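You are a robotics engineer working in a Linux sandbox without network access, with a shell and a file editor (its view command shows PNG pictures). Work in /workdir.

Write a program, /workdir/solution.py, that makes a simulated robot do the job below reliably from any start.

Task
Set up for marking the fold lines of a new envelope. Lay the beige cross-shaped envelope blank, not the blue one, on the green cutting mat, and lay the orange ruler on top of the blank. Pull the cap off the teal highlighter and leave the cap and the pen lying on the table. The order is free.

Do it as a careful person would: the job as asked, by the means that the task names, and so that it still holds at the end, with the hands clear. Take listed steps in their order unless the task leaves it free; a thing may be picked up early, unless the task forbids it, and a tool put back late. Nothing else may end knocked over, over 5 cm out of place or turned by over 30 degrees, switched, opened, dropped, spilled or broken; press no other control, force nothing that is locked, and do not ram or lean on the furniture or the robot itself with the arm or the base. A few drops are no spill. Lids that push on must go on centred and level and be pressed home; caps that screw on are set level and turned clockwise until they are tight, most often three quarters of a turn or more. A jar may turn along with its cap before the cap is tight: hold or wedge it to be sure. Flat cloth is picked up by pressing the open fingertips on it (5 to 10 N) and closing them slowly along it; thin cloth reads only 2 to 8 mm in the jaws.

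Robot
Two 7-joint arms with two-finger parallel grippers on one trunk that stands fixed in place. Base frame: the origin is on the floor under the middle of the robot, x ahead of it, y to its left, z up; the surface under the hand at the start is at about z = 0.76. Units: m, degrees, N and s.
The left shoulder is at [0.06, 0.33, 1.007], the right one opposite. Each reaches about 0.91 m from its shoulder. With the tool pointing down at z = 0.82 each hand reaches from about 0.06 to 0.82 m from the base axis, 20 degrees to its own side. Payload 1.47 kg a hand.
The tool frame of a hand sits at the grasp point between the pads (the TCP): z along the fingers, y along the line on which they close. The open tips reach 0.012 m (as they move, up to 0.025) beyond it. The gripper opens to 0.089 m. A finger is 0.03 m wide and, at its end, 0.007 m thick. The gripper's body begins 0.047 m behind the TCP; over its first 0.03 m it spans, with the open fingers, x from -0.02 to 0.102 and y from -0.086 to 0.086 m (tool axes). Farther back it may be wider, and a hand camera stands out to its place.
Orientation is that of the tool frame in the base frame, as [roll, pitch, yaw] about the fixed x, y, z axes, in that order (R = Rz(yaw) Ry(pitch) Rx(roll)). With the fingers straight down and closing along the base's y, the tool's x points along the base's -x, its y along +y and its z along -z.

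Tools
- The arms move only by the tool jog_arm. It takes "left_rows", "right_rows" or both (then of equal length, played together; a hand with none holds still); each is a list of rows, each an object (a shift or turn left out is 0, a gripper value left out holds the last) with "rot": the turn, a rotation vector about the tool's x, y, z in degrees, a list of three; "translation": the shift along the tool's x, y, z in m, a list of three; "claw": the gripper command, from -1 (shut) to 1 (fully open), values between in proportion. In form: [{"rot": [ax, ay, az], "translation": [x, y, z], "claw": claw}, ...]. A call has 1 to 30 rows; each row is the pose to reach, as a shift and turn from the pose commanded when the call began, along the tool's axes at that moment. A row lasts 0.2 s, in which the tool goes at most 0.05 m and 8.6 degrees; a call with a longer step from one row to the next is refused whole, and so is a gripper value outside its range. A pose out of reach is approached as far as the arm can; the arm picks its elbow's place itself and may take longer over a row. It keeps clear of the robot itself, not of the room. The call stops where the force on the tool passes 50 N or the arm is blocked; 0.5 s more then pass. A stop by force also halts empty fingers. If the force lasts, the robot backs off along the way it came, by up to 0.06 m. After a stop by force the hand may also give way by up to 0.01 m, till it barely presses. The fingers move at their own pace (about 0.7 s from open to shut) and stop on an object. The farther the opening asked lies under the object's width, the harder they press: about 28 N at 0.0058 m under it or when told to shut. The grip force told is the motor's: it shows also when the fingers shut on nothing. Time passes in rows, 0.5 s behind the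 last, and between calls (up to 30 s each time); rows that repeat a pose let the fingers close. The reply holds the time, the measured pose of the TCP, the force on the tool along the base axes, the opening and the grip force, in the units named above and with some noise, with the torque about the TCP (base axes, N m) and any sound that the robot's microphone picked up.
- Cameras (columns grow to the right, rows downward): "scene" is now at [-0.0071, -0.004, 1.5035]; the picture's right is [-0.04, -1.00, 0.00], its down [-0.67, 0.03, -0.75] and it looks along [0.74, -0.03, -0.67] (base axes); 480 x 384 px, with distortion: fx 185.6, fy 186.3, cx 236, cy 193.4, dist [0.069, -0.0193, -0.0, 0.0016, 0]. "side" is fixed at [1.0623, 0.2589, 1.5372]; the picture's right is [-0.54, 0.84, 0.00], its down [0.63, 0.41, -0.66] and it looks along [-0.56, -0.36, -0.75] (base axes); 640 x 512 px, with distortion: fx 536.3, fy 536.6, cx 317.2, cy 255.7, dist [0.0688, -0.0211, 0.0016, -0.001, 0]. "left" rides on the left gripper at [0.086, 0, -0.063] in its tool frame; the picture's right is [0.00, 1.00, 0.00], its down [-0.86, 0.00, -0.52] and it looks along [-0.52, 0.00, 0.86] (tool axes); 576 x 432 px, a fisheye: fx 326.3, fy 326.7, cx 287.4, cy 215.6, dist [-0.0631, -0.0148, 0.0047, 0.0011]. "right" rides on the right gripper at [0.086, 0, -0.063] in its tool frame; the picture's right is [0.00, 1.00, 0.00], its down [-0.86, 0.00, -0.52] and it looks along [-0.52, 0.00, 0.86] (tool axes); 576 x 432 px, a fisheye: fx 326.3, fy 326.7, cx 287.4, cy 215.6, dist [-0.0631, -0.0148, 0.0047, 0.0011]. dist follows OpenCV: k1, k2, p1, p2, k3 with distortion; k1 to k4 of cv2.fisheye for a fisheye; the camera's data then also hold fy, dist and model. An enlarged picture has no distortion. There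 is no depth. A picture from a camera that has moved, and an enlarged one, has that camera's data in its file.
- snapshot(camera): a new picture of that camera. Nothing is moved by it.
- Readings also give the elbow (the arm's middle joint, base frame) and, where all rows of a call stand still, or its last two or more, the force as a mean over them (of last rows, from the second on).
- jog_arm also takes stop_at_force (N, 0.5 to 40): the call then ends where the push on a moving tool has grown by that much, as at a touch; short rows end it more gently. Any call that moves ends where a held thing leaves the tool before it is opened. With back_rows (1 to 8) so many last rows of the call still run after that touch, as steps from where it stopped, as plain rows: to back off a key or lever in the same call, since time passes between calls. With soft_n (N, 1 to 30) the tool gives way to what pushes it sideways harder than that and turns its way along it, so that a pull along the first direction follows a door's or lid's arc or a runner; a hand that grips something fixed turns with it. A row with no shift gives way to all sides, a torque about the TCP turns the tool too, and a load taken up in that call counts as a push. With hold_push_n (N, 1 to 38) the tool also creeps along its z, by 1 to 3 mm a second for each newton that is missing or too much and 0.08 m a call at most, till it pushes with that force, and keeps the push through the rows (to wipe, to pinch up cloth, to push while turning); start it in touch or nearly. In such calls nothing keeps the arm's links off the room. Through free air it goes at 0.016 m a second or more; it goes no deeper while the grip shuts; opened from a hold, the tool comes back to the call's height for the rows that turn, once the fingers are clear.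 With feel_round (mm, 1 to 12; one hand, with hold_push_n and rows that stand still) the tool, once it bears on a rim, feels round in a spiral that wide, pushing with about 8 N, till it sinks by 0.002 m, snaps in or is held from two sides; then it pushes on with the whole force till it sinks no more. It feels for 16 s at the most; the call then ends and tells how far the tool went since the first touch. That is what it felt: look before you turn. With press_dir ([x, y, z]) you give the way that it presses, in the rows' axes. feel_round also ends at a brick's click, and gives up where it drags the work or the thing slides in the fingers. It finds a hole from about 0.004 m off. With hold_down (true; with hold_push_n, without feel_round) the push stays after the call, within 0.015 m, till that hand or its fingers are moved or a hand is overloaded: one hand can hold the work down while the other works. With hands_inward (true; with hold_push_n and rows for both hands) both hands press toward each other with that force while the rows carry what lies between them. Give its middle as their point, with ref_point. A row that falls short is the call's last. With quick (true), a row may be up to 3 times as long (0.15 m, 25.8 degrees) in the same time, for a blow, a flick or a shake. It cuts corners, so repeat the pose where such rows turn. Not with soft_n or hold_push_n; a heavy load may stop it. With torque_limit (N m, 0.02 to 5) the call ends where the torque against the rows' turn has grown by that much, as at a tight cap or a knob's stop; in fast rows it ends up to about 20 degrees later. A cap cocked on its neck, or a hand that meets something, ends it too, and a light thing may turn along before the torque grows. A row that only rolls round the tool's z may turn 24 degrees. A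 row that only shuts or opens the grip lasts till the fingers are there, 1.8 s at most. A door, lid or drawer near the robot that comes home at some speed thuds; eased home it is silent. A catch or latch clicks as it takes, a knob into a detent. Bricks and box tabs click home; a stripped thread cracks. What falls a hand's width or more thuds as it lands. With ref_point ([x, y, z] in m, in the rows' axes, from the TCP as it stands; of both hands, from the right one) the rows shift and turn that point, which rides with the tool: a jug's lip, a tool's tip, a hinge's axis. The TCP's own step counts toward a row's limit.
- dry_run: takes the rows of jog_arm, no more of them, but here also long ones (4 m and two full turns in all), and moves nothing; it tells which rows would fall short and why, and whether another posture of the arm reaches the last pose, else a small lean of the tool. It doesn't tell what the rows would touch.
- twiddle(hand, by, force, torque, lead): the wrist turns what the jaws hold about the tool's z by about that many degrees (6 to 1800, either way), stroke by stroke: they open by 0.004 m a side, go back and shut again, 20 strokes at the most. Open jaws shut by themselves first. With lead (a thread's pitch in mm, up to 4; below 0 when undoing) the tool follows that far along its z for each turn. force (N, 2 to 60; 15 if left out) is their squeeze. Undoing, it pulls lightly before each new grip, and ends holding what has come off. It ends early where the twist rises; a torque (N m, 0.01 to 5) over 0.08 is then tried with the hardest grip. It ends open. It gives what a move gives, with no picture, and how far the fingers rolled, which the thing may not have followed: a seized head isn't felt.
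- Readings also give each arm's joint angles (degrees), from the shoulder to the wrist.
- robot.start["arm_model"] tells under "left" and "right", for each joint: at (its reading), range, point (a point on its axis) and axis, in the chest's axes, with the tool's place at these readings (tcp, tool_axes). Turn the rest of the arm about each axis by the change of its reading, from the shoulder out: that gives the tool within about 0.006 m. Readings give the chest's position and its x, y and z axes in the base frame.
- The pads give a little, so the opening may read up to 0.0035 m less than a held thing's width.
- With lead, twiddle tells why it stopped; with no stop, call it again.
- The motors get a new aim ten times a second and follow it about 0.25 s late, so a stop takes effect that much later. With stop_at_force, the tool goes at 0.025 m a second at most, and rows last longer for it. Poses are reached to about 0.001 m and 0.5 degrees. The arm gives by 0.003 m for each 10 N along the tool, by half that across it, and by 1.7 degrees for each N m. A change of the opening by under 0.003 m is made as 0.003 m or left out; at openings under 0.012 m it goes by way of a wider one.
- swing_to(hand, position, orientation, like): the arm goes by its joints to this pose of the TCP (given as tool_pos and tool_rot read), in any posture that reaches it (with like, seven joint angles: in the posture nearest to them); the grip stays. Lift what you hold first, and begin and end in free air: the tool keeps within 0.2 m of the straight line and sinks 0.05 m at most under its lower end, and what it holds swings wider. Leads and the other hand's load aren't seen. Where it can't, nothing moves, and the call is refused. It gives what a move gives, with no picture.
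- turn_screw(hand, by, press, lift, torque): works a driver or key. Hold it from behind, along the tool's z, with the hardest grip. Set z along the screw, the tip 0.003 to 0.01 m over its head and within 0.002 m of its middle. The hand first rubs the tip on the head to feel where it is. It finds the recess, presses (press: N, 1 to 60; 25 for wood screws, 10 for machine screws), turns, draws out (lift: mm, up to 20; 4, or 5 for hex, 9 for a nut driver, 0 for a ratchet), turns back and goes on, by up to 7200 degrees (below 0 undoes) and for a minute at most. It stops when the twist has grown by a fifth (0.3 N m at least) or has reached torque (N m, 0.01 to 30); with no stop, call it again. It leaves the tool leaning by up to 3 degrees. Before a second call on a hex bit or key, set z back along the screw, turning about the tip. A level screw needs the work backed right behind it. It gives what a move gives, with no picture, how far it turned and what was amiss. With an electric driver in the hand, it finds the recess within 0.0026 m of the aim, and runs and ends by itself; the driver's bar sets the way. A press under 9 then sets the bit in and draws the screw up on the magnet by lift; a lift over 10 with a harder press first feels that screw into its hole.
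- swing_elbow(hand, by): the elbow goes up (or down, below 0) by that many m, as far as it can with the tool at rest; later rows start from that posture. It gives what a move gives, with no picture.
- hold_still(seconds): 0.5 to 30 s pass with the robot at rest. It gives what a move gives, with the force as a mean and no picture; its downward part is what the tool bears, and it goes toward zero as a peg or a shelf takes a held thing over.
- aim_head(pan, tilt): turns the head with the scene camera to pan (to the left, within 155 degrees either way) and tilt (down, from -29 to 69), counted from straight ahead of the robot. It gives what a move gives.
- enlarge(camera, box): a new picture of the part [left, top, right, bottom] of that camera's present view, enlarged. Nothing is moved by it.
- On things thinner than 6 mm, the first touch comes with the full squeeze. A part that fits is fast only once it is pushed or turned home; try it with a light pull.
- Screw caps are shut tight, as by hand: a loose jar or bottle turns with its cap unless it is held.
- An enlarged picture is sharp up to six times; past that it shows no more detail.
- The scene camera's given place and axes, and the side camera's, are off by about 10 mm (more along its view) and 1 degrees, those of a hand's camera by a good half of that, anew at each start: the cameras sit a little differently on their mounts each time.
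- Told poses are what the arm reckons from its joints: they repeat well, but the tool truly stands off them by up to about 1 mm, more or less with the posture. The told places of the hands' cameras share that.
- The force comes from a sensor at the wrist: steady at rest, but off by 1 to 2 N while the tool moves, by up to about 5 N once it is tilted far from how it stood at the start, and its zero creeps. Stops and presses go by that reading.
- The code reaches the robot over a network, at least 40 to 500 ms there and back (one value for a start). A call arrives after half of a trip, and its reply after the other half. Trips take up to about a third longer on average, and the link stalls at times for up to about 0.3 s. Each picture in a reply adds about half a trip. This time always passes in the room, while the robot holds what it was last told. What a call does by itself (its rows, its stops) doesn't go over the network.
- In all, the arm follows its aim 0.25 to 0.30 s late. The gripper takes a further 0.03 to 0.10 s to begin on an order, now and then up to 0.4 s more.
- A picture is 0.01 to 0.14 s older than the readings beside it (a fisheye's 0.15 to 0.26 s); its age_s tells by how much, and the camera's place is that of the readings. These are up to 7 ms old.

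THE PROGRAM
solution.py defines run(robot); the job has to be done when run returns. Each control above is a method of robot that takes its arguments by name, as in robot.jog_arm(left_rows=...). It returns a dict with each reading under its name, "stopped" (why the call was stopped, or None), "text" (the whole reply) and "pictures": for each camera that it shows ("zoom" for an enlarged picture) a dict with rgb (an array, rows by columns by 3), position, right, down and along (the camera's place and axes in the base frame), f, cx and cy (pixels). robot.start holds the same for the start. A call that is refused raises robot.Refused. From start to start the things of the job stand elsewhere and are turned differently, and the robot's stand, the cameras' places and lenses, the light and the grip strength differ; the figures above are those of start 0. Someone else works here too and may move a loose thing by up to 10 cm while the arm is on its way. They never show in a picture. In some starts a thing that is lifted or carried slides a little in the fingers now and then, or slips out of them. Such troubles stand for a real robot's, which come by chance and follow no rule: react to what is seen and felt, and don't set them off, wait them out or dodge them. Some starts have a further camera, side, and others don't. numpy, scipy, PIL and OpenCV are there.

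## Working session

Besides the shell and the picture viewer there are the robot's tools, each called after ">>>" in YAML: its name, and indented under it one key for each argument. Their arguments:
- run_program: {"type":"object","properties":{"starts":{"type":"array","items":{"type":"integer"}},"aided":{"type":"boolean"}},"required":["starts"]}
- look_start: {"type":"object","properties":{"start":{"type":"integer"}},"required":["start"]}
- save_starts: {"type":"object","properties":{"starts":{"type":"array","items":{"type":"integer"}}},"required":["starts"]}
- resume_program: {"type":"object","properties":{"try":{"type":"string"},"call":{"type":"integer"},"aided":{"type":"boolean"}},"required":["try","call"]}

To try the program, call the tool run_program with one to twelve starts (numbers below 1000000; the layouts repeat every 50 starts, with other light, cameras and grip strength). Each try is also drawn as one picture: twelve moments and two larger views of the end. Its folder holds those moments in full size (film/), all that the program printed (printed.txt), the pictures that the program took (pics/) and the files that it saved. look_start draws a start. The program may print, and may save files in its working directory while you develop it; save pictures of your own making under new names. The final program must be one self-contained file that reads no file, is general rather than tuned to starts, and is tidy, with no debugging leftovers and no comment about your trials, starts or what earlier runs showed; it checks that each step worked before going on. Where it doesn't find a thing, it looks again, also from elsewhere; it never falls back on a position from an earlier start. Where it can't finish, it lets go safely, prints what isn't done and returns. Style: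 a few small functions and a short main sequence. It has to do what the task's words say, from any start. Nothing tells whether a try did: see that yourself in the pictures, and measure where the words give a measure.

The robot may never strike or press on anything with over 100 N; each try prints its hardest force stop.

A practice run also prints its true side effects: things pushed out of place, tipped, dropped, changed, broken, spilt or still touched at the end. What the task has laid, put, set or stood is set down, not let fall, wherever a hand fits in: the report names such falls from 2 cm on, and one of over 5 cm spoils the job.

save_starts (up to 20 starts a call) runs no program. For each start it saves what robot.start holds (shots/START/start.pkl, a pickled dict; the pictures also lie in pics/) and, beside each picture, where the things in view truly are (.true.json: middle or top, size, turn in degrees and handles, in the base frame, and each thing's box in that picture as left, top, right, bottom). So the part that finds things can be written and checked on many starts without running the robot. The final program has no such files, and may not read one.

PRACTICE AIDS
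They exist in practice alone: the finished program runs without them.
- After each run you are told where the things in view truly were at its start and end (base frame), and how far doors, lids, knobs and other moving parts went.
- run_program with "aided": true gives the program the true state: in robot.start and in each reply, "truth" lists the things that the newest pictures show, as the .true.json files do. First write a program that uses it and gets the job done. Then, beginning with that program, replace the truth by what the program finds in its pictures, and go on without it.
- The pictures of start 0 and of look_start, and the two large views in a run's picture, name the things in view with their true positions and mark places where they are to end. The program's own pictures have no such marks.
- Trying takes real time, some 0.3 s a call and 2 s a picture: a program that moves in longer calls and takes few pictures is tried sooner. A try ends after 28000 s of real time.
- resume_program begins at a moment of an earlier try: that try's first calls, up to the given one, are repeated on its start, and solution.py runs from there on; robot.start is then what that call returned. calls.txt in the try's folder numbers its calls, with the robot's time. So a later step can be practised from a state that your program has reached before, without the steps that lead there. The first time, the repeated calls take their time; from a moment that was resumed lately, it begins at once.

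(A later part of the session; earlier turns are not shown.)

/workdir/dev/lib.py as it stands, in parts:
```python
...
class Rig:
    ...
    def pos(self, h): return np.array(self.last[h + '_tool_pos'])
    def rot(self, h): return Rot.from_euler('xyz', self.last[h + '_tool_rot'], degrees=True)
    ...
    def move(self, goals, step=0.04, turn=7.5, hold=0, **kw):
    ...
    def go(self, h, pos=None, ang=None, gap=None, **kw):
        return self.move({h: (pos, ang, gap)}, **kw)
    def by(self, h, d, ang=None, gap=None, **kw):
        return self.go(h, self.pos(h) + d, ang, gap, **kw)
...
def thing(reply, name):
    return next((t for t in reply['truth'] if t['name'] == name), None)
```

>>> run_program:
  starts: [10]
  aided: true

```text
start 10: the program ran to its end; ended at 194 s after 171 calls; force stops 1, the hardest at 50 N; side effects: none; picture: runs/010_start10/film.png
truly, at the start (base frame, m): envelope blank middle [0.404, 0.267, 0.761], its own corners [[0.275, 0.338, 0.76], [0.257, 0.254, 0.76], [0.542, 0.2, 0.765], [0.557, 0.272, 0.765]], 100% lying open; green mat top [0.4, 0.001, 0.762], turned 0.0 degrees; ruler middle [0.612, -0.077, 0.761], turned -107.0 degrees; highlighter middle [0.37, -0.23, 0.768], turned -89.0 degrees; glue nozzle middle [0.683, -0.34, 0.935], turned to 0.0 degrees (shut 0.0, open 180.0); long thin paper wedge middle [0.647, 0.169, 0.76], its own corners [[0.603, 0.192, 0.76], [0.599, 0.179, 0.76], [0.694, 0.151, 0.76], [0.693, 0.155, 0.76]], 100% lying open; long wide paper wedge middle [0.66, 0.176, 0.76], its own corners [[0.616, 0.208, 0.761], [0.603, 0.194, 0.76], [0.71, 0.151, 0.761], [0.616, 0.208, 0.761]], 100% lying open; paper scrap middle [0.679, 0.192, 0.76], its own corners [[0.672,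 0.196, 0.76], [0.664, 0.187, 0.76], [0.69, 0.193, 0.76], [0.69, 0.193, 0.76]], 100% lying open; paper strip middle [0.681, 0.184, 0.76], its own corners [[0.653, 0.184, 0.76], [0.653, 0.184, 0.76], [0.704, 0.184, 0.76], [0.688, 0.191, 0.76]], 100% lying open; paper strip middle [0.686, 0.216, 0.76], its own corners [[0.666, 0.233, 0.76], [0.693, 0.192, 0.76], [0.708, 0.201, 0.76], [0.677, 0.239, 0.76]], 100% lying open; paper scrap middle [0.708, 0.172, 0.76], its own corners [[0.697, 0.174, 0.76], [0.703, 0.166, 0.76], [0.703, 0.166, 0.76], [0.716, 0.174, 0.76]], 100% lying open; short paper wedge middle [0.722, 0.185, 0.76], its own corners [[0.704, 0.198, 0.76], [0.692, 0.187, 0.761], [0.746, 0.177, 0.761], [0.704, 0.198, 0.76]], 100% lying open; paper strip middle [0.729, 0.155, 0.76], its own corners [[0.712, 0.16, 0.76], [0.71, 0.151, 0.76], [0.746, 0.152, 0.76], [0.746, 0.157, 0.76]], 100% lying open; highlighter cap middle [0.369, -0.183, 0.769], turned 91.0 degrees; finished envelope middle [0.567, -0.441, 0.761], its own corners [[0.455, -0.406, 0.76], [0.461, -0.492, 0.76], [0.544, -0.48, 0.761], [0.539, -0.406, 0.761]], 52% lying open; chrysanthemum spray middle [0.666, 0.276, 0.782], turned -90.0 degrees
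truly, at the end (base frame, m): envelope blank middle [0.404, 0.267, 0.761], its own corners [[0.275, 0.338, 0.76], [0.257, 0.254, 0.76], [0.542, 0.2, 0.765], [0.557, 0.272, 0.765]], 100% lying open; green mat top [0.4, 0.001, 0.762], turned 0.0 degrees; ruler middle [0.68, -0.093, 0.762], turned -109.0 degrees; highlighter middle [0.37, -0.23, 0.768], turned -89.0 degrees; paper strip middle [0.82, -0.023, 0.76], its own corners [[0.812, 0.0, 0.76], [0.814, -0.046, 0.76], [0.827, -0.046, 0.76], [0.825, 0.0, 0.76]], 100% lying open; glue bottle middle [0.683, -0.34, 0.842], turned -90.0 degrees; paper strip middle [0.729, 0.155, 0.76], its own corners [[0.712, 0.16, 0.76], [0.71, 0.151, 0.76], [0.746, 0.152, 0.76], [0.746, 0.157, 0.76]], 100% lying open; paper scrap middle [0.708, 0.172, 0.76], its own corners [[0.697, 0.174, 0.76], [0.703, 0.166, 0.76], [0.703, 0.166, 0.76], [0.716, 0.174, 0.76]], 100% lying open; long thin paper wedge middle [0.647, 0.169, 0.76], its own corners [[0.603, 0.192, 0.76], [0.599, 0.179, 0.76], [0.694, 0.151, 0.76], [0.693, 0.155, 0.76]], 100% lying open; paper strip middle [0.681, 0.184, 0.76], its own corners [[0.653, 0.184, 0.76], [0.653, 0.184, 0.76], [0.704, 0.184, 0.76], [0.688, 0.191, 0.76]], 100% lying open; long wide paper wedge middle [0.66, 0.176, 0.76], its own corners [[0.616, 0.208, 0.761], [0.603, 0.194, 0.76], [0.71, 0.151, 0.761], [0.616, 0.208, 0.761]], 100% lying open; glue nozzle middle [0.683, -0.34, 0.935], turned to 0.0 degrees (shut 0.0, open 180.0); short paper wedge middle [0.722, 0.185, 0.76], its own corners [[0.704, 0.198, 0.76], [0.692, 0.187, 0.761], [0.746, 0.177, 0.761], [0.704, 0.198, 0.76]], 100% lying open; paper scrap middle [0.679, 0.192, 0.76], its own corners [[0.672, 0.196, 0.76], [0.664, 0.187, 0.76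], [0.69, 0.193, 0.76], [0.69, 0.193, 0.76]], 100% lying open; cutting mat middle [0.4, 0.0, 0.761], turned 0.0 degrees; bone folder middle [0.775, -0.375, 0.763], turned -8.0 degrees
truly, parts that move: glue nozzle turns from 0 (shut) to 180 (open) degrees: 0 at the start, 0 to 0 on the way, 0 at the end; left table drawer slides from 0 (shut) to 310 (open) mm: 0 at the start, 0 to 0 on the way, 0 at the end; right table drawer slides from 0 (shut) to 310 (open) mm: 0 at the start, 0 to 0 on the way, 0 at the end
(6, 0.025, 0, 0, 1) p 24.2 7.2 36.4 0.7 |c 25.4 6.4 25.2 1.0 |l 38.1 0.2 24.5 0.1 |0.762
(6, 0.022, 0, 0, 1) p 24.0 6.4 36.0 0.3 |c 26.1 7.7 22.0 3.6 |l 40.0 0.2 20.6 0.1 |0.762
(15, 0.026, 0, 0, 0) p 24.2 16.0 36.7 3.2 |c 25.4 1.9 25.9 0.1 |l 42.6 0.3 25.5 0.1 |0.762
(15, 0.024, 0, 0, 0) p 23.9 15.0 37.1 3.0 |c 25.9 2.8 24.5 0.0 |l 42.8 0.2 24.5 0.0 |0.762
(15, 0.021, 0, 0, 1) p 23.8 14.6 36.4 1.2 |c 26.8 3.1 19.6 0.1 |l 42.9 0.1 19.6 0.0 |0.762
(15, 0, 0, 0, 1) p 24.0 16.1 36.7 3.4 |c 26.6 5.4 0.0 21.2 |l 42.0 0.0 0.0 22.3 |0.762
(25, 0.024, 0, 0, 1) p 23.5 23.2 38.5 4.0 |c 25.6 9.5 24.1 0.1 |l 26.3 2.0 24.1 0.0 LEFT|0.762
(8, 0.025, -5, 0, 0) p 25.2 8.0 36.4 0.7 |c 26.7 9.6 24.1 6.1 |l 33.1 0.0 24.8 0.1 LEFT|0.762
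(8, 0.025, -20, 0, 0) p 28.0 9.2 36.4 1.2 |c 29.2 7.8 27.6 1.4 |l 30.1 2.2 25.2 0.1 LEFT|0.762
(8, 0.025, -45, 0, 0) p 27.8 8.7 36.4 1.0 |c 29.9 1.4 24.8 0.0 LEFT|l 46.9 0.0 24.5 0.1 |0.762
(15, 0.023, -30, 0, 1) p 28.2 12.9 36.4 1.7 |c 29.1 15.8 26.9 15.4 |l 36.4 -0.3 26.2 15.4 |0.769
(8, 0.025, 0, 2, 0) p 25.0 8.6 36.7 1.3 |c 25.3 8.7 25.2 2.4 |l 37.6 0.3 24.8 0.0 |0.762
(8, 0.025, 0, -2, 0) p 24.2 7.2 36.4 1.3 |c 25.4 9.2 25.5 3.1 |l 36.7 0.3 24.5 0.2 |0.762
(15, 0.023, 0, 1.2, 1) p 24.4 16.2 36.7 3.3 |c 25.3 13.0 21.7 7.8 |l 33.5 0.4 22.7 0.1 LEFT|0.762
(15, 0.023, 0, -1.2, 1) p 24.5 14.0 28.0 0.1 |c 27.3 17.5 19.9 18.8 |l 26.9 1.6 19.9 0.1 LEFT|0.762
```

```bash
cd /workdir; ls . dev runs; cat dev/lib.py; cat dev/e6.py
```

```text
.:
dev
pics
runs
shots
solution.py
start0

dev:
cam.py
col.py
e1.py
e2.py
e3.py
e4.py
e5.py
e6.py
lib.py
m.png
m1.png
m2.png
mont.py
reach.py
tr.py
util.py

runs:
003_start0
004_start0
005_start0
005_start15
006_start0
007_start0
008_start0
009_start3
010_start10
import numpy as np
import cv2
from scipy.spatial.transform import Rotation as Rot

def tool_rot(yaw=0.0, lean=0.0, side=0.0):
    return (Rot.from_euler('z', yaw, degrees=True) * Rot.from_euler('x', side, degrees=True)
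            * Rot.from_euler('y', 180 - lean, degrees=True))

def heading(yaw):
    return np.array([np.cos(np.radians(yaw)), np.sin(np.radians(yaw)), 0.0])

class Rig:
    def __init__(self, robot):
        self.robot = robot
        self.last = robot.start
        self.ang = {h: np.zeros(3) for h in ('left', 'right')}
    def pos(self, h): return np.array(self.last[h + '_tool_pos'])
    def rot(self, h): return Rot.from_euler('xyz', self.last[h + '_tool_rot'], degrees=True)
    def force(self, h): return np.array(self.last[h + '_force'])
    def move(self, goals, step=0.04, turn=7.5, hold=0, **kw):
        n = 1
        G = {}
        for h, g in goals.items():
            p = self.pos(h) if g[0] is None else np.array(g[0], float)
            a = self.ang[h] if g[1] is None else np.array((list(g[1]) + [0, 0])[:3], float)
            G[h] = (self.pos(h), p, self.ang[h], a, g[2])
            n = max(n, int(np.ceil(np.linalg.norm(p - self.pos(h)) / step)), int(np.ceil(np.linalg.norm(a - self.ang[h]) / turn)))
        ts = np.minimum(np.arange(1, n + hold + 1) / n, 1)
        size = 20 if max(np.abs(g[3] - g[2]).max() for g in G.values()) > 150 else 30
        for i in range(0, len(ts), size):
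            args = {}
            for h, (p0, p1, a0, a1, gap) in G.items():
                back = self.rot(h).inv()
                rows = []
                for t in ts[i:i + size]:
                    self.ang[h] = a0 + (a1 - a0) * t
                    row = {'translation': back.apply(p0 + (p1 - p0) * t - self.pos(h)).tolist(),
                           'rot': (back * tool_rot(*self.ang[h])).as_rotvec(degrees=True).tolist()}
                    if gap is not None: row['claw'] = float(np.clip(gap / 0.0887 * 2 - 1, -1, 1))
                    rows.append(row)
                args[h + '_rows'] = rows
            self.last = self.robot.jog_arm(**args, **kw)
            for h in G:
                a = (self.rot(h) * Rot.from_euler('y', 180, degrees=True)).as_euler('ZXY', degrees=True)
                a = np.array([self.ang[h][0] + (a[0] - self.ang[h][0] + 180) % 360 - 180, -a[2], a[1]])
                if np.abs(a - self.ang[h]).max() > 2: self.ang[h] = a; print('short')
            if self.last['stopped']: break
        return self.last
    def go(self, h, pos=None, ang=None, gap=None, **kw):
        return self.move({h: (pos, ang, gap)}, **kw)
    def by(self, h, d, ang=None, gap=None, **kw):
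        return self.go(h, self.pos(h) + d, ang, gap, **kw)
    def say(self, tag, h):
        L = self.last
        print(tag, 't', L['time_s'], L[h + '_tool_pos'], L[h + '_tool_rot'], 'F', L[h + '_force'], 'open', L[h + '_opening'], L[h + '_finger_force'], 'J', [round(j) for j in L[h + '_joint angles']], 'stop:', (L['stopped'] or '')[:70])
    def true(self, *names, cam='side'):
        r = self.robot.snapshot(camera=cam)
        for t in r.get('truth', []):
            if t['name'] in names: print('   ', [v for k, v in t.items() if k not in ('box', 'corners', 'size')])
        return r

def thing(reply, name):
    return next((t for t in reply['truth'] if t['name'] == name), None)
V = np.array
def touch(g, h, z=0.755):
    p = g.pos(h); g.go(h, [p[0], p[1], z], step=0.004, stop_at_force=2)
def ruler(g):
    t = thing(g.robot.snapshot(camera='right'), 'ruler'); return V(t['centre']), t['yaw']
def s(g, tag, h='right'):
    L = g.last; print(tag, round(1000 * L[h + '_tool_pos'][2] - 760, 1), L[h + '_force'][2], round(1000 * L[h + '_opening'], 1), L[h + '_finger_force'], 'LEFT' if 'left the' in (L['stopped'] or '') else '', end='|')
def run(robot):
    g = Rig(robot); h = 'right'
    g.move({'left': ([0.36, 0.48, 1.0], [180], 0.08), 'right': ([0.36, -0.48, 1.0], [-180], 0.04)})
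    g.last = robot.swing_to(hand=h, position=[0.36, -0.48, 1.0], orientation=[180, 0, 0], like=[-27, -28, 0, 137, 0, 70, -27])
    g.go(h, [0.56, -0.1, 0.92], [-107])
    g.go(h, [0.6, -0.08, 0.84], [-107]); R, yaw = ruler(g)
    for push, gap, lean, side, hp in ((6, .025, 0, 0, 1), (6, .022, 0, 0, 1), (15, .026, 0, 0, 0), (15, .024, 0, 0, 0), (15, .021, 0, 0, 1), (15, 0, 0, 0, 1), (25, .024, 0, 0, 1),
                                      (8, .025, -5, 0, 0), (8, .025, -20, 0, 0), (8, .025, -45, 0, 0), (15, .023, -30, 0, 1), (8, .025, 0, 2, 0), (8, .025, 0, -2, 0), (15, .023, 0, 1.2, 1), (15, .023, 0, -1.2, 1)):
        a = yaw % 180 - 180
        g.go(h, [R[0], R[1], 0.797], [a, lean, side], 0.036)
        touch(g, h); print((push, gap, lean, side, hp), end=' ')
        pd = g.rot(h).inv().apply([0, 0, -1]).tolist()
        g.go(h, hold=3, hold_push_n=push, press_dir=pd); s(g, 'p')
        g.go(h, gap=0.03)
        g.go(h, gap=gap, **(dict(hold=1, hold_push_n=push, press_dir=pd) if hp else {})); s(g, 'c')
        g.by(h, [0, 0, 0.018], step=0.004); s(g, 'l'); R, yaw = ruler(g); print(R[2])
        touch(g, h); g.go(h, gap=0.04); g.by(h, [0, 0, 0.012]); R, yaw = ruler(g)
```

```bash
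cd /workdir; cat dev/e3.py; cat dev/e4.py; cat dev/cam.py dev/util.py dev/tr.py dev/mont.py
```

```text
V = np.array
def az(h, p): return np.degrees(np.arctan2(p[1] - (0.33 if h == 'left' else -0.33), p[0] - 0.06))
def touch(g, h, z=0.755):
    p = g.pos(h); g.go(h, [p[0], p[1], z], step=0.004, stop_at_force=2); g.say('touch', h)
def run(robot):
    g = Rig(robot); h = 'left'
    g.move({'left': ([0.36, 0.48, 1.0], [90], 0.08), 'right': ([0.36, -0.48, 1.0], [-180], 0.055)}); g.say('park', 'left'); g.say('park', 'right')
    robot.aim_head(pan=0, tilt=52)
    S = robot.snapshot(camera='scene')
    z = robot.enlarge(camera='scene', box=[100, 90, 380, 290])['pictures']['zoom']
    B = V(thing(S, 'envelope blank')['centre']); M = V(thing(S, 'green mat')['top']); P = V(thing(S, 'highlighter')['centre']); Ru = thing(S, 'ruler')
    ax = -13
    c = B - 0.02 * heading(ax) + 0.02 * heading(ax + 90)
    g.go(h, [B[0], B[1] - 0.05, 0.98], [ax + 90]); robot.snapshot(camera='left')
    g.go(h, [c[0], c[1], 0.79])
    touch(g, h)
    g.go(h, [M[0] - 0.055, M[1] + 0.27, g.pos(h)[2]], [90], step=0.01, turn=3, hold_push_n=4)
    g.go(h, hold=1, hold_push_n=8)
    g.go(h, gap=0.076, hold=1, hold_push_n=8); g.say('bow', h)
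    g.by(h, [0, -0.05, 0], step=0.01, hold_push_n=8)
    g.go(h, gap=0.08, hold=1, hold_push_n=4); g.say('flat', h)
    g.by(h, [0, -0.07, 0], step=0.008, hold_push_n=4); g.say('slide', h); g.true('envelope blank', 'green mat')
    g.by(h, [0, 0, 0.025], gap=0.04)
    g.by(h, [0, -0.09, 0])
    touch(g, h)
    g.by(h, [0.035, -0.13, 0], step=0.01, hold_push_n=3); g.say('drag', h); g.true('envelope blank', 'green mat')
    g.by(h, [0, 0, 0.15]); g.true('envelope blank', 'green mat')
    # pen
    g.move({'left': ([P[0], P[1] + 0.2, 0.92], [270, 20], 0.055), 'right': ([P[0], P[1] - 0.05, 0.92], [-270, 20], 0.055)}); g.say('pre', 'left'); g.say('pre', 'right')
    robot.snapshot(camera='right'); robot.snapshot(camera='left')
    g.move({'left': ([P[0], P[1] + 0.056, 0.81], None, None), 'right': ([P[0], P[1] - 0.015, 0.81], None, None)}); g.say('pre', 'left'); g.say('pre', 'right')
    robot.snapshot(camera='right'); robot.snapshot(camera='left')
    for h in ('right', 'left'):
        touch(g, h); g.by(h, [0, 0, 0.004]); g.go(h, gap=0); g.say('grip', h)
    g.true('highlighter', 'highlighter cap')
    g.by('right', [0, -0.012, 0], step=0.002); g.say('pull', 'right'); g.say('pull', 'left')
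    g.by('right', [0, -0.05, 0], step=0.008); g.say('pull', 'right'); g.say('pull', 'left')
    g.true('highlighter', 'highlighter cap')
    g.move({'left': (None, None, 0.05), 'right': (None, None, 0.05)})
    g.move({h: (g.pos(h) + [0, 0, 0.1], None, None) for h in ('left', 'right')})
    robot.snapshot(camera='right'); g.true('highlighter', 'highlighter cap')
    # ruler
    h = 'right'
    R = V(Ru['centre']); a = az(h, R); far = np.hypot(R[0] - 0.06, R[1] + 0.33)
    g.move({'left': ([0.36, 0.48, 1.0], [180], None), 'right': ([0.55, -0.15, 0.98], [-180], None)})
    if far > 0.69:
        g.go(h, R * [1, 1, 0] + [0, 0, 0.82], [a - 180, -35], 0); g.say('far', h); robot.snapshot(camera='right')
        touch(g, h)
        g.by(h, -(far - 0.66) * heading(a), step=0.01, hold_push_n=4, press_dir=g.rot(h).inv().apply([0, 0, -1]).tolist()); g.say('drag', h)
        g.by(h, [0, 0, 0.1]); S = g.true('ruler', 'cutting mat'); Ru = thing(S, 'ruler'); R = V(Ru['centre'])
    yaw = (Ru['yaw'] + 90) % 180 - 270
    g.go(h, R * [1, 1, 0] + [0, 0, 0.95] - 0.05 * heading(yaw), [yaw], 0.05); g.say('look', h); robot.snapshot(camera='right')
    g.go(h, R * [1, 1, 0] + [0, 0, 0.797]); robot.snapshot(camera='right')
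    touch(g, h)
    g.go(h, gap=0, hold=2, hold_push_n=2); g.say('grip', h)
    g.by(h, [0, 0, 0.07], step=0.02); g.say('lift', h); g.true('ruler'); robot.snapshot(camera='right')
    g.go(h, [M[0], M[1], g.pos(h)[2]], [-180]); g.true('ruler'); robot.snapshot(camera='right')
    g.go(h, [M[0], M[1], 0.797]); touch(g, h)
    g.go(h, gap=0.045); g.by(h, [0, 0, 0.1]); g.true('ruler', 'envelope blank', 'green mat')
    g.go(h, [0.36, -0.48, 1.0]); robot.enlarge(camera='scene', box=[100, 90, 380, 290])
V = np.array
def touch(g, h, z=0.755):
    p = g.pos(h); g.go(h, [p[0], p[1], z], step=0.004, stop_at_force=2)
def ruler(g):
    t = thing(g.true('ruler'), 'ruler'); return V(t['centre']) * [1, 1, 0], t['yaw']
def run(robot):
    g = Rig(robot); h = 'right'
    g.move({'left': ([0.36, 0.48, 1.0], [180], 0.08), 'right': ([0.6, -0.15, 1.0], [-180, -20], 0.07)})
    print(robot.dry_run(right_rows=[{'translation': g.rot(h).inv().apply([0.35, 0, 0]).tolist()}]))
    R, yaw = ruler(g); n = heading(yaw - 90)
    g.go(h, R + 0.028 * n + [0, 0, 0.80], [yaw - 270, -35])
    touch(g, h); g.say('touch', h)
    g.by(h, -0.14 * n, step=0.012, hold_push_n=3.5, press_dir=g.rot(h).inv().apply([0, 0, -1]).tolist()); g.say('hook', h)
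    g.by(h, [0.005, 0, 0.05]); R, yaw = ruler(g)
    for s, lean, hh in ((-0.135, 0, 'left'), (0.135, -20, 'right'), (0.07, 0, 'right')):
        if hh == 'left':
            g.go('right', [0.4, -0.4, 1.0], [-180]); a = (yaw % 180) + 180; P = R - abs(s) * heading(a); lean = 0
            g.go(hh, P + [-0.1, 0, 0.95], [a, lean], 0.05)
        else:
            g.go('left', [0.36, 0.48, 1.0]); a = (yaw % 180) - 180; P = R + 0.3 * 0 + s * heading(a) * (1 if lean == 0 else -1)
            if lean: a -= 0
            g.go(hh, P + [-0.05, 0, 0.95], [a, lean], 0.05)
        h = hh
        g.go(h, P + [0, 0, 0.80]); robot.snapshot(camera=h)
        touch(g, h); g.say('touch', h)
        g.by(h, [0, 0, 0.001], gap=0); g.say('grip', h)
        g.by(h, [-0.01, 0, 0.035], step=0.01); ruler(g)
        g.by(h, [-0.1, 0.0, 0], step=0.025); g.by(h, [0.1, 0, 0], step=0.025); robot.hold_still(seconds=3); g.say('held', h); ruler(g); robot.snapshot(camera=h)
        g.by(h, [0, 0, -0.02]); touch(g, h); g.go(h, gap=0.05); g.by(h, [-0.03, 0, 0.1]); R, yaw = ruler(g)
def project(pic, pts):
    """Pixel places of base-frame points."""
    d = np.asarray(pts, float) - pic['position']
    x, y, z = d @ pic['right'], d @ pic['down'], d @ pic['along']
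    k = list(pic.get('dist', [])) + [0.0] * 5
    if pic.get('model') == 'fisheye':
        r = np.hypot(x, y) + 1e-9
        t = np.arctan2(r, z)
        s = t * (1 + k[0] * t**2 + k[1] * t**4 + k[2] * t**6 + k[3] * t**8) / r
        u, v, seen = x * s, y * s, t < 0.97
    else:
        a, b = x / np.maximum(z, 1e-3), y / np.maximum(z, 1e-3)
        q = a * a + b * b
        s = 1 + k[0] * q + k[1] * q**2 + k[4] * q**3
        u = a * s + 2 * k[2] * a * b + k[3] * (q + 2 * a * a)
        v = b * s + 2 * k[3] * a * b + k[2] * (q + 2 * b * b)
        seen = (z > 0) & (q < 2.8)
    px = np.stack([pic['cx'] + pic['f'] * u, pic['cy'] + pic.get('fy', pic['f']) * v], -1)
    return np.where(seen[..., None], px, -1e4)

def plan_view(pic, z, box, res):
    xs = np.arange(box[0], box[1], res); ys = np.arange(box[2], box[3], res)
    X, Y = np.meshgrid(xs, ys, indexing='ij')
    px = project(pic, np.stack([X, Y, np.full_like(X, z)], -1)).astype(np.float32)
    return cv2.remap(pic['rgb'], px[..., 0], px[..., 1], cv2.INTER_LINEAR)
import sys,json; sys.path.insert(0,'/workdir/dev')
import numpy as np, cv2
from tr import *
exec(open('/workdir/dev/cam.py').read())
def loadpic(f):
    d=json.load(open(f.replace('.png','.json')))
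    d={k:(np.array(v) if isinstance(v,list) else v) for k,v in d.items()}
    d['rgb']=cv2.imread(f)[...,::-1].copy(); return d
def show(im,box,res,gam=0.6):
    im=(255*(im/255.)**gam).astype(np.uint8)[::-1,::-1].copy()
    for x in np.arange(np.ceil(box[0]*10)/10,box[1],0.1):
        r=int((box[1]-x)/res); cv2.line(im,(0,r),(im.shape[1],r),(255,255,0),1); cv2.putText(im,'%.1f'%x,(2,r-2),0,0.4,(255,255,0))
    for y in np.arange(np.ceil(box[2]*10)/10,box[3],0.1):
        c=int((box[3]-y)/res); cv2.line(im,(c,0),(c,12),(255,255,0),1); cv2.putText(im,'%.1f'%y,(c+2,22),0,0.4,(255,255,0))
    return im
def save(im,f='/workdir/dev/m.png'): cv2.imwrite(f,im[...,::-1])
import json,glob,pickle,sys
def truth(n):
    T={}
    for f in sorted(glob.glob(f'/workdir/shots/{n}/pics/*.true.json')):
        for t in json.load(open(f))['things']:
            T.setdefault(t['name'],t)
    return T
def start(n): return pickle.load(open(f'/workdir/shots/{n}/start.pkl','rb'))
if __name__=='__main__':
  for n in range(int(sys.argv[1]),int(sys.argv[2])):
    T=truth(n); s=start(n)
    print('==',n,list(s['pictures']),s['left_tool_pos'],s['right_tool_pos'],s['chest position'],s['head pan, tilt'])
    for k,t in T.items():
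        if k in('ruler','highlighter','highlighter cap','cutting mat'): print('  ',k,t['centre'],t['size'],t['yaw'])
        elif 'blank' in k: print('  ',k,t['centre'],t['top_z'],t['own_corners'])
    print('   others:',[(k,t.get('centre',[0,0])[:2]) for k,t in T.items() if k not in('ruler','highlighter','highlighter cap','cutting mat') and 'blank' not in k and 'paper' not in k and 'green' not in k and 'nozzle' not in k])
import sys
from PIL import Image, ImageDraw
# usage: mont.py cols width crop|- files...
cols=int(sys.argv[1]); w=int(sys.argv[2]); crop=sys.argv[3]; fs=sys.argv[4:]
ims=[]
for f in fs:
    m=Image.open(f).convert('RGB')
    if crop!='-': m=m.crop(tuple(int(v) for v in crop.split(',')))
    m=m.resize((w,int(m.height*w/m.width)),Image.LANCZOS)
    ImageDraw.Draw(m).text((3,3),'/'.join(f.split('/')[-3::2]),fill=(255,255,0))
    ims.append(m)
h=max(m.height for m in ims)
W=Image.new('RGB',(w*cols,h*((len(ims)+cols-1)//cols)))
for i,m in enumerate(ims): W.paste(m,(w*(i%cols),h*(i//cols)))
W.save('/workdir/dev/m.png')
```

```bash
cd /workdir; cat > dev/e7.py <<'EOF'
V = np.array
def touch(g, h, z=0.755):
    p = g.pos(h); g.go(h, [p[0], p[1], z], step=0.004, stop_at_force=2)
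def ruler(g):
    t = thing(g.robot.snapshot(camera='right'), 'ruler'); return V(t['centre']), t['yaw']
def s(g, tag, h='right'):
    L = g.last; print(tag, round(1000 * L[h + '_tool_pos'][2] - 760, 1), L[h + '_force'][2], round(1000 * L[h + '_opening'], 1), L[h + '_finger_force'], (L['stopped'] or '')[:22], end='|')
def run(robot):
    g = Rig(robot); h = 'right'
    g.move({'left': ([0.36, 0.48, 1.0], [180], 0.08), 'right': ([0.36, -0.48, 1.0], [-180], 0.04)})
    g.last = robot.swing_to(hand=h, position=[0.36, -0.48, 1.0], orientation=[180, 0, 0], like=[-27, -28, 0, 137, 0, 70, -27])
    g.go(h, [0.56, -0.1, 0.92], [-107])
    g.go(h, [0.6, -0.08, 0.84], [-107]); R, yaw = ruler(g)
    for push, gap, lean, side, hp in ((15, .023, -30, 0, 1), (8, .023, -30, 0, 1), (4, .023, -30, 0, 1), (15, 0, -30, 0, 1), (15, .023, -30, 0, 0), (15, .023, -15, 0, 1), (15, .023, -45, 0, 1),
                                      (10, .020, -30, 0, 1), (15, .023, 20, 0, 1), (15, .023, -8, 0, 1), (15, .023, -30, 2, 1), (15, .023, -30, -2, 1)):
        a = yaw % 180 - 180
        g.go(h, [R[0], R[1], 0.80], [a, lean, side], 0.036, turn=5)
        touch(g, h); print((push, gap, lean, side, hp), end=' ')
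        pd = g.rot(h).inv().apply([0, 0, -1]).tolist()
        g.go(h, hold=3, hold_push_n=push, press_dir=pd); s(g, 'p')
        g.go(h, gap=0.03)
        g.go(h, gap=gap, **(dict(hold=1, hold_push_n=push, press_dir=pd) if hp else {})); s(g, 'c')
        g.by(h, [0, 0, 0.018], step=0.004); s(g, 'l'); R, yaw = ruler(g); print(R[2])
        touch(g, h); g.go(h, gap=0.04); g.by(h, [0, 0, 0.012]); R, yaw = ruler(g)
EOF
cat dev/lib.py dev/e7.py > solution.py
```

```text
(no output)
```

>>> run_program:
  starts: [10]
  aided: true

```text
start 10: the program ran to its end; ended at 161 s after 138 calls; force stops 0; side effects: none; picture: runs/011_start10/film.png
truly, at the start (base frame, m): envelope blank middle [0.404, 0.267, 0.761], its own corners [[0.275, 0.338, 0.76], [0.257, 0.254, 0.76], [0.542, 0.2, 0.765], [0.557, 0.272, 0.765]], 100% lying open; green mat top [0.4, 0.001, 0.762], turned 0.0 degrees; ruler middle [0.612, -0.077, 0.761], turned -107.0 degrees; highlighter middle [0.37, -0.23, 0.768], turned -89.0 degrees; glue nozzle middle [0.683, -0.34, 0.935], turned to 0.0 degrees (shut 0.0, open 180.0); long thin paper wedge middle [0.647, 0.169, 0.76], its own corners [[0.603, 0.192, 0.76], [0.599, 0.179, 0.76], [0.694, 0.151, 0.76], [0.693, 0.155, 0.76]], 100% lying open; long wide paper wedge middle [0.66, 0.176, 0.76], its own corners [[0.616, 0.208, 0.761], [0.603, 0.194, 0.76], [0.71, 0.151, 0.761], [0.616, 0.208, 0.761]], 100% lying open; paper scrap middle [0.679, 0.192, 0.76], its own corners [[0.672, 0.196, 0.76], [0.664, 0.187, 0.76], [0.69, 0.193, 0.76], [0.69, 0.193, 0.76]], 100% lying open; paper strip middle [0.681, 0.184, 0.76], its own corners [[0.653, 0.184, 0.76], [0.653, 0.184, 0.76], [0.704, 0.184, 0.76], [0.688, 0.191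, 0.76]], 100% lying open; paper strip middle [0.686, 0.216, 0.76], its own corners [[0.666, 0.233, 0.76], [0.693, 0.192, 0.76], [0.708, 0.201, 0.76], [0.677, 0.239, 0.76]], 100% lying open; paper scrap middle [0.708, 0.172, 0.76], its own corners [[0.697, 0.174, 0.76], [0.703, 0.166, 0.76], [0.703, 0.166, 0.76], [0.716, 0.174, 0.76]], 100% lying open; short paper wedge middle [0.722, 0.185, 0.76], its own corners [[0.704, 0.198, 0.76], [0.692, 0.187, 0.761], [0.746, 0.177, 0.761], [0.704, 0.198, 0.76]], 100% lying open; paper strip middle [0.729, 0.155, 0.76], its own corners [[0.712, 0.16, 0.76], [0.71, 0.151, 0.76], [0.746, 0.152, 0.76], [0.746, 0.157, 0.76]], 100% lying open; highlighter cap middle [0.369, -0.183, 0.769], turned 91.0 degrees; finished envelope middle [0.567, -0.441, 0.761], its own corners [[0.455, -0.406, 0.76], [0.461, -0.492, 0.76], [0.544, -0.48, 0.761], [0.539, -0.406, 0.761]], 52% lying open; chrysanthemum spray middle [0.666, 0.276, 0.782], turned -90.0 degrees
truly, at the end (base frame, m): envelope blank middle [0.404, 0.267, 0.761], its own corners [[0.275, 0.338, 0.76], [0.257, 0.254, 0.76], [0.542, 0.2, 0.765], [0.557, 0.272, 0.765]], 100% lying open; green mat top [0.4, 0.001, 0.762], turned 0.0 degrees; ruler middle [0.663, -0.087, 0.762], turned -106.0 degrees; highlighter middle [0.37, -0.23, 0.768], turned -89.0 degrees; paper strip middle [0.82, -0.023, 0.76], its own corners [[0.812, 0.0, 0.76], [0.814, -0.046, 0.76], [0.827, -0.046, 0.76], [0.825, 0.0, 0.76]], 100% lying open; paper strip middle [0.729, 0.155, 0.76], its own corners [[0.712, 0.16, 0.76], [0.71, 0.151, 0.76], [0.746, 0.152, 0.76], [0.746, 0.157, 0.76]], 100% lying open; glue bottle middle [0.683, -0.34, 0.842], turned -90.0 degrees; long thin paper wedge middle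 [0.647, 0.169, 0.76], its own corners [[0.603, 0.192, 0.76], [0.599, 0.179, 0.76], [0.694, 0.151, 0.76], [0.693, 0.155, 0.76]], 100% lying open; paper scrap middle [0.681, 0.172, 0.76], its own corners [[0.675, 0.176, 0.76], [0.675, 0.176, 0.76], [0.683, 0.167, 0.76], [0.683, 0.178, 0.76]], 100% lying open; paper scrap middle [0.708, 0.172, 0.76], its own corners [[0.697, 0.174, 0.76], [0.703, 0.166, 0.76], [0.703, 0.166, 0.76], [0.716, 0.174, 0.76]], 100% lying open; long wide paper wedge middle [0.66, 0.176, 0.76], its own corners [[0.616, 0.208, 0.761], [0.603, 0.194, 0.76], [0.71, 0.151, 0.761], [0.616, 0.208, 0.761]], 100% lying open; paper strip middle [0.681, 0.184, 0.76], its own corners [[0.653, 0.184, 0.76], [0.653, 0.184, 0.76], [0.704, 0.184, 0.76], [0.688, 0.191, 0.76]], 100% lying open; cutting mat middle [0.4, 0.0, 0.761], turned 0.0 degrees; paper scrap middle [0.679, 0.192, 0.76], its own corners [[0.672, 0.196, 0.76], [0.664, 0.187, 0.76], [0.69, 0.193, 0.76], [0.69, 0.193, 0.76]], 100% lying open; short paper wedge middle [0.722, 0.185, 0.76], its own corners [[0.704, 0.198, 0.76], [0.692, 0.187, 0.761], [0.746, 0.177, 0.761], [0.704, 0.198, 0.76]], 100% lying open; glue nozzle middle [0.683, -0.34, 0.935], turned to 0.0 degrees (shut 0.0, open 180.0)
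truly, parts that move: glue nozzle turns from 0 (shut) to 180 (open) degrees: 0 at the start, 0 to 0 on the way, 0 at the end; left table drawer slides from 0 (shut) to 310 (open) mm: 0 at the start, 0 to 0 on the way, 0 at the end; right table drawer slides from 0 (shut) to 310 (open) mm: 0 at the start, 0 to 0 on the way, 0 at the end
(15, 0.023, -30, 0, 1) p 28.4 13.9 36.0 0.8 |c 29.1 15.7 26.2 15.9 |l 32.9 0.1 23.1 0.0 stopped in row 4 (righ|0.762
(8, 0.023, -30, 0, 1) p 28.6 8.4 36.7 1.3 |c 30.3 2.2 24.1 1.2 stopped in row 2 (righ|l 30.6 0.5 23.1 0.7 stopped in row 1 (righ|0.762
(4, 0.023, -30, 0, 1) p 28.6 4.1 36.7 0.3 |c 31.0 6.2 20.3 3.3 |l 38.1 -0.2 23.1 0.1 stopped in row 4 (righ|0.762
(15, 0, -30, 0, 1) p 28.6 14.2 36.7 2.4 |c 30.8 12.5 0.0 21.8 |l 38.3 -0.6 0.0 22.8 stopped in row 5 (righ|0.762
(15, 0.023, -30, 0, 0) p 28.6 12.3 33.3 0.1 |c 29.2 16.5 24.8 14.2 |l 36.6 -0.1 23.1 0.0 stopped in row 5 (righ|0.762
(15, 0.023, -15, 0, 1) p 27.6 12.2 33.3 0.1 |c 28.0 15.3 26.2 15.5 |l 34.8 0.1 26.2 15.5 |0.769
(15, 0.023, -45, 0, 1) p 27.9 12.7 36.7 0.3 |c 28.4 15.3 26.9 15.5 |l 36.4 -0.3 25.9 16.0 |0.769
(10, 0.02, -30, 0, 1) p 28.4 10.5 36.7 2.1 |c 30.6 13.0 21.3 14.0 |l 31.4 3.0 19.9 0.1 stopped in row 3 (righ|0.762
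(15, 0.023, 20, 0, 1) p 27.6 15.0 37.1 3.1 |c 29.9 8.3 20.3 3.8 |l 36.5 0.9 22.7 0.2 stopped in row 4 (righ|0.762
(15, 0.023, -8, 0, 1) p 25.8 14.9 36.7 3.1 |c 27.1 16.0 24.5 15.0 |l 30.8 0.1 23.1 0.0 stopped in row 5 (righ|0.762
(15, 0.023, -30, 2, 1) p 29.3 15.7 37.1 2.8 |c 30.0 0.7 22.7 0.3 stopped in row 2 (righ|l 47.9 0.5 22.7 0.0 |0.762
(15, 0.023, -30, -2, 1) p 28.2 14.5 36.7 1.7 |c 30.0 16.7 24.5 15.0 |l 32.4 0.9 23.4 0.2 stopped in row 5 (righ|0.762
```

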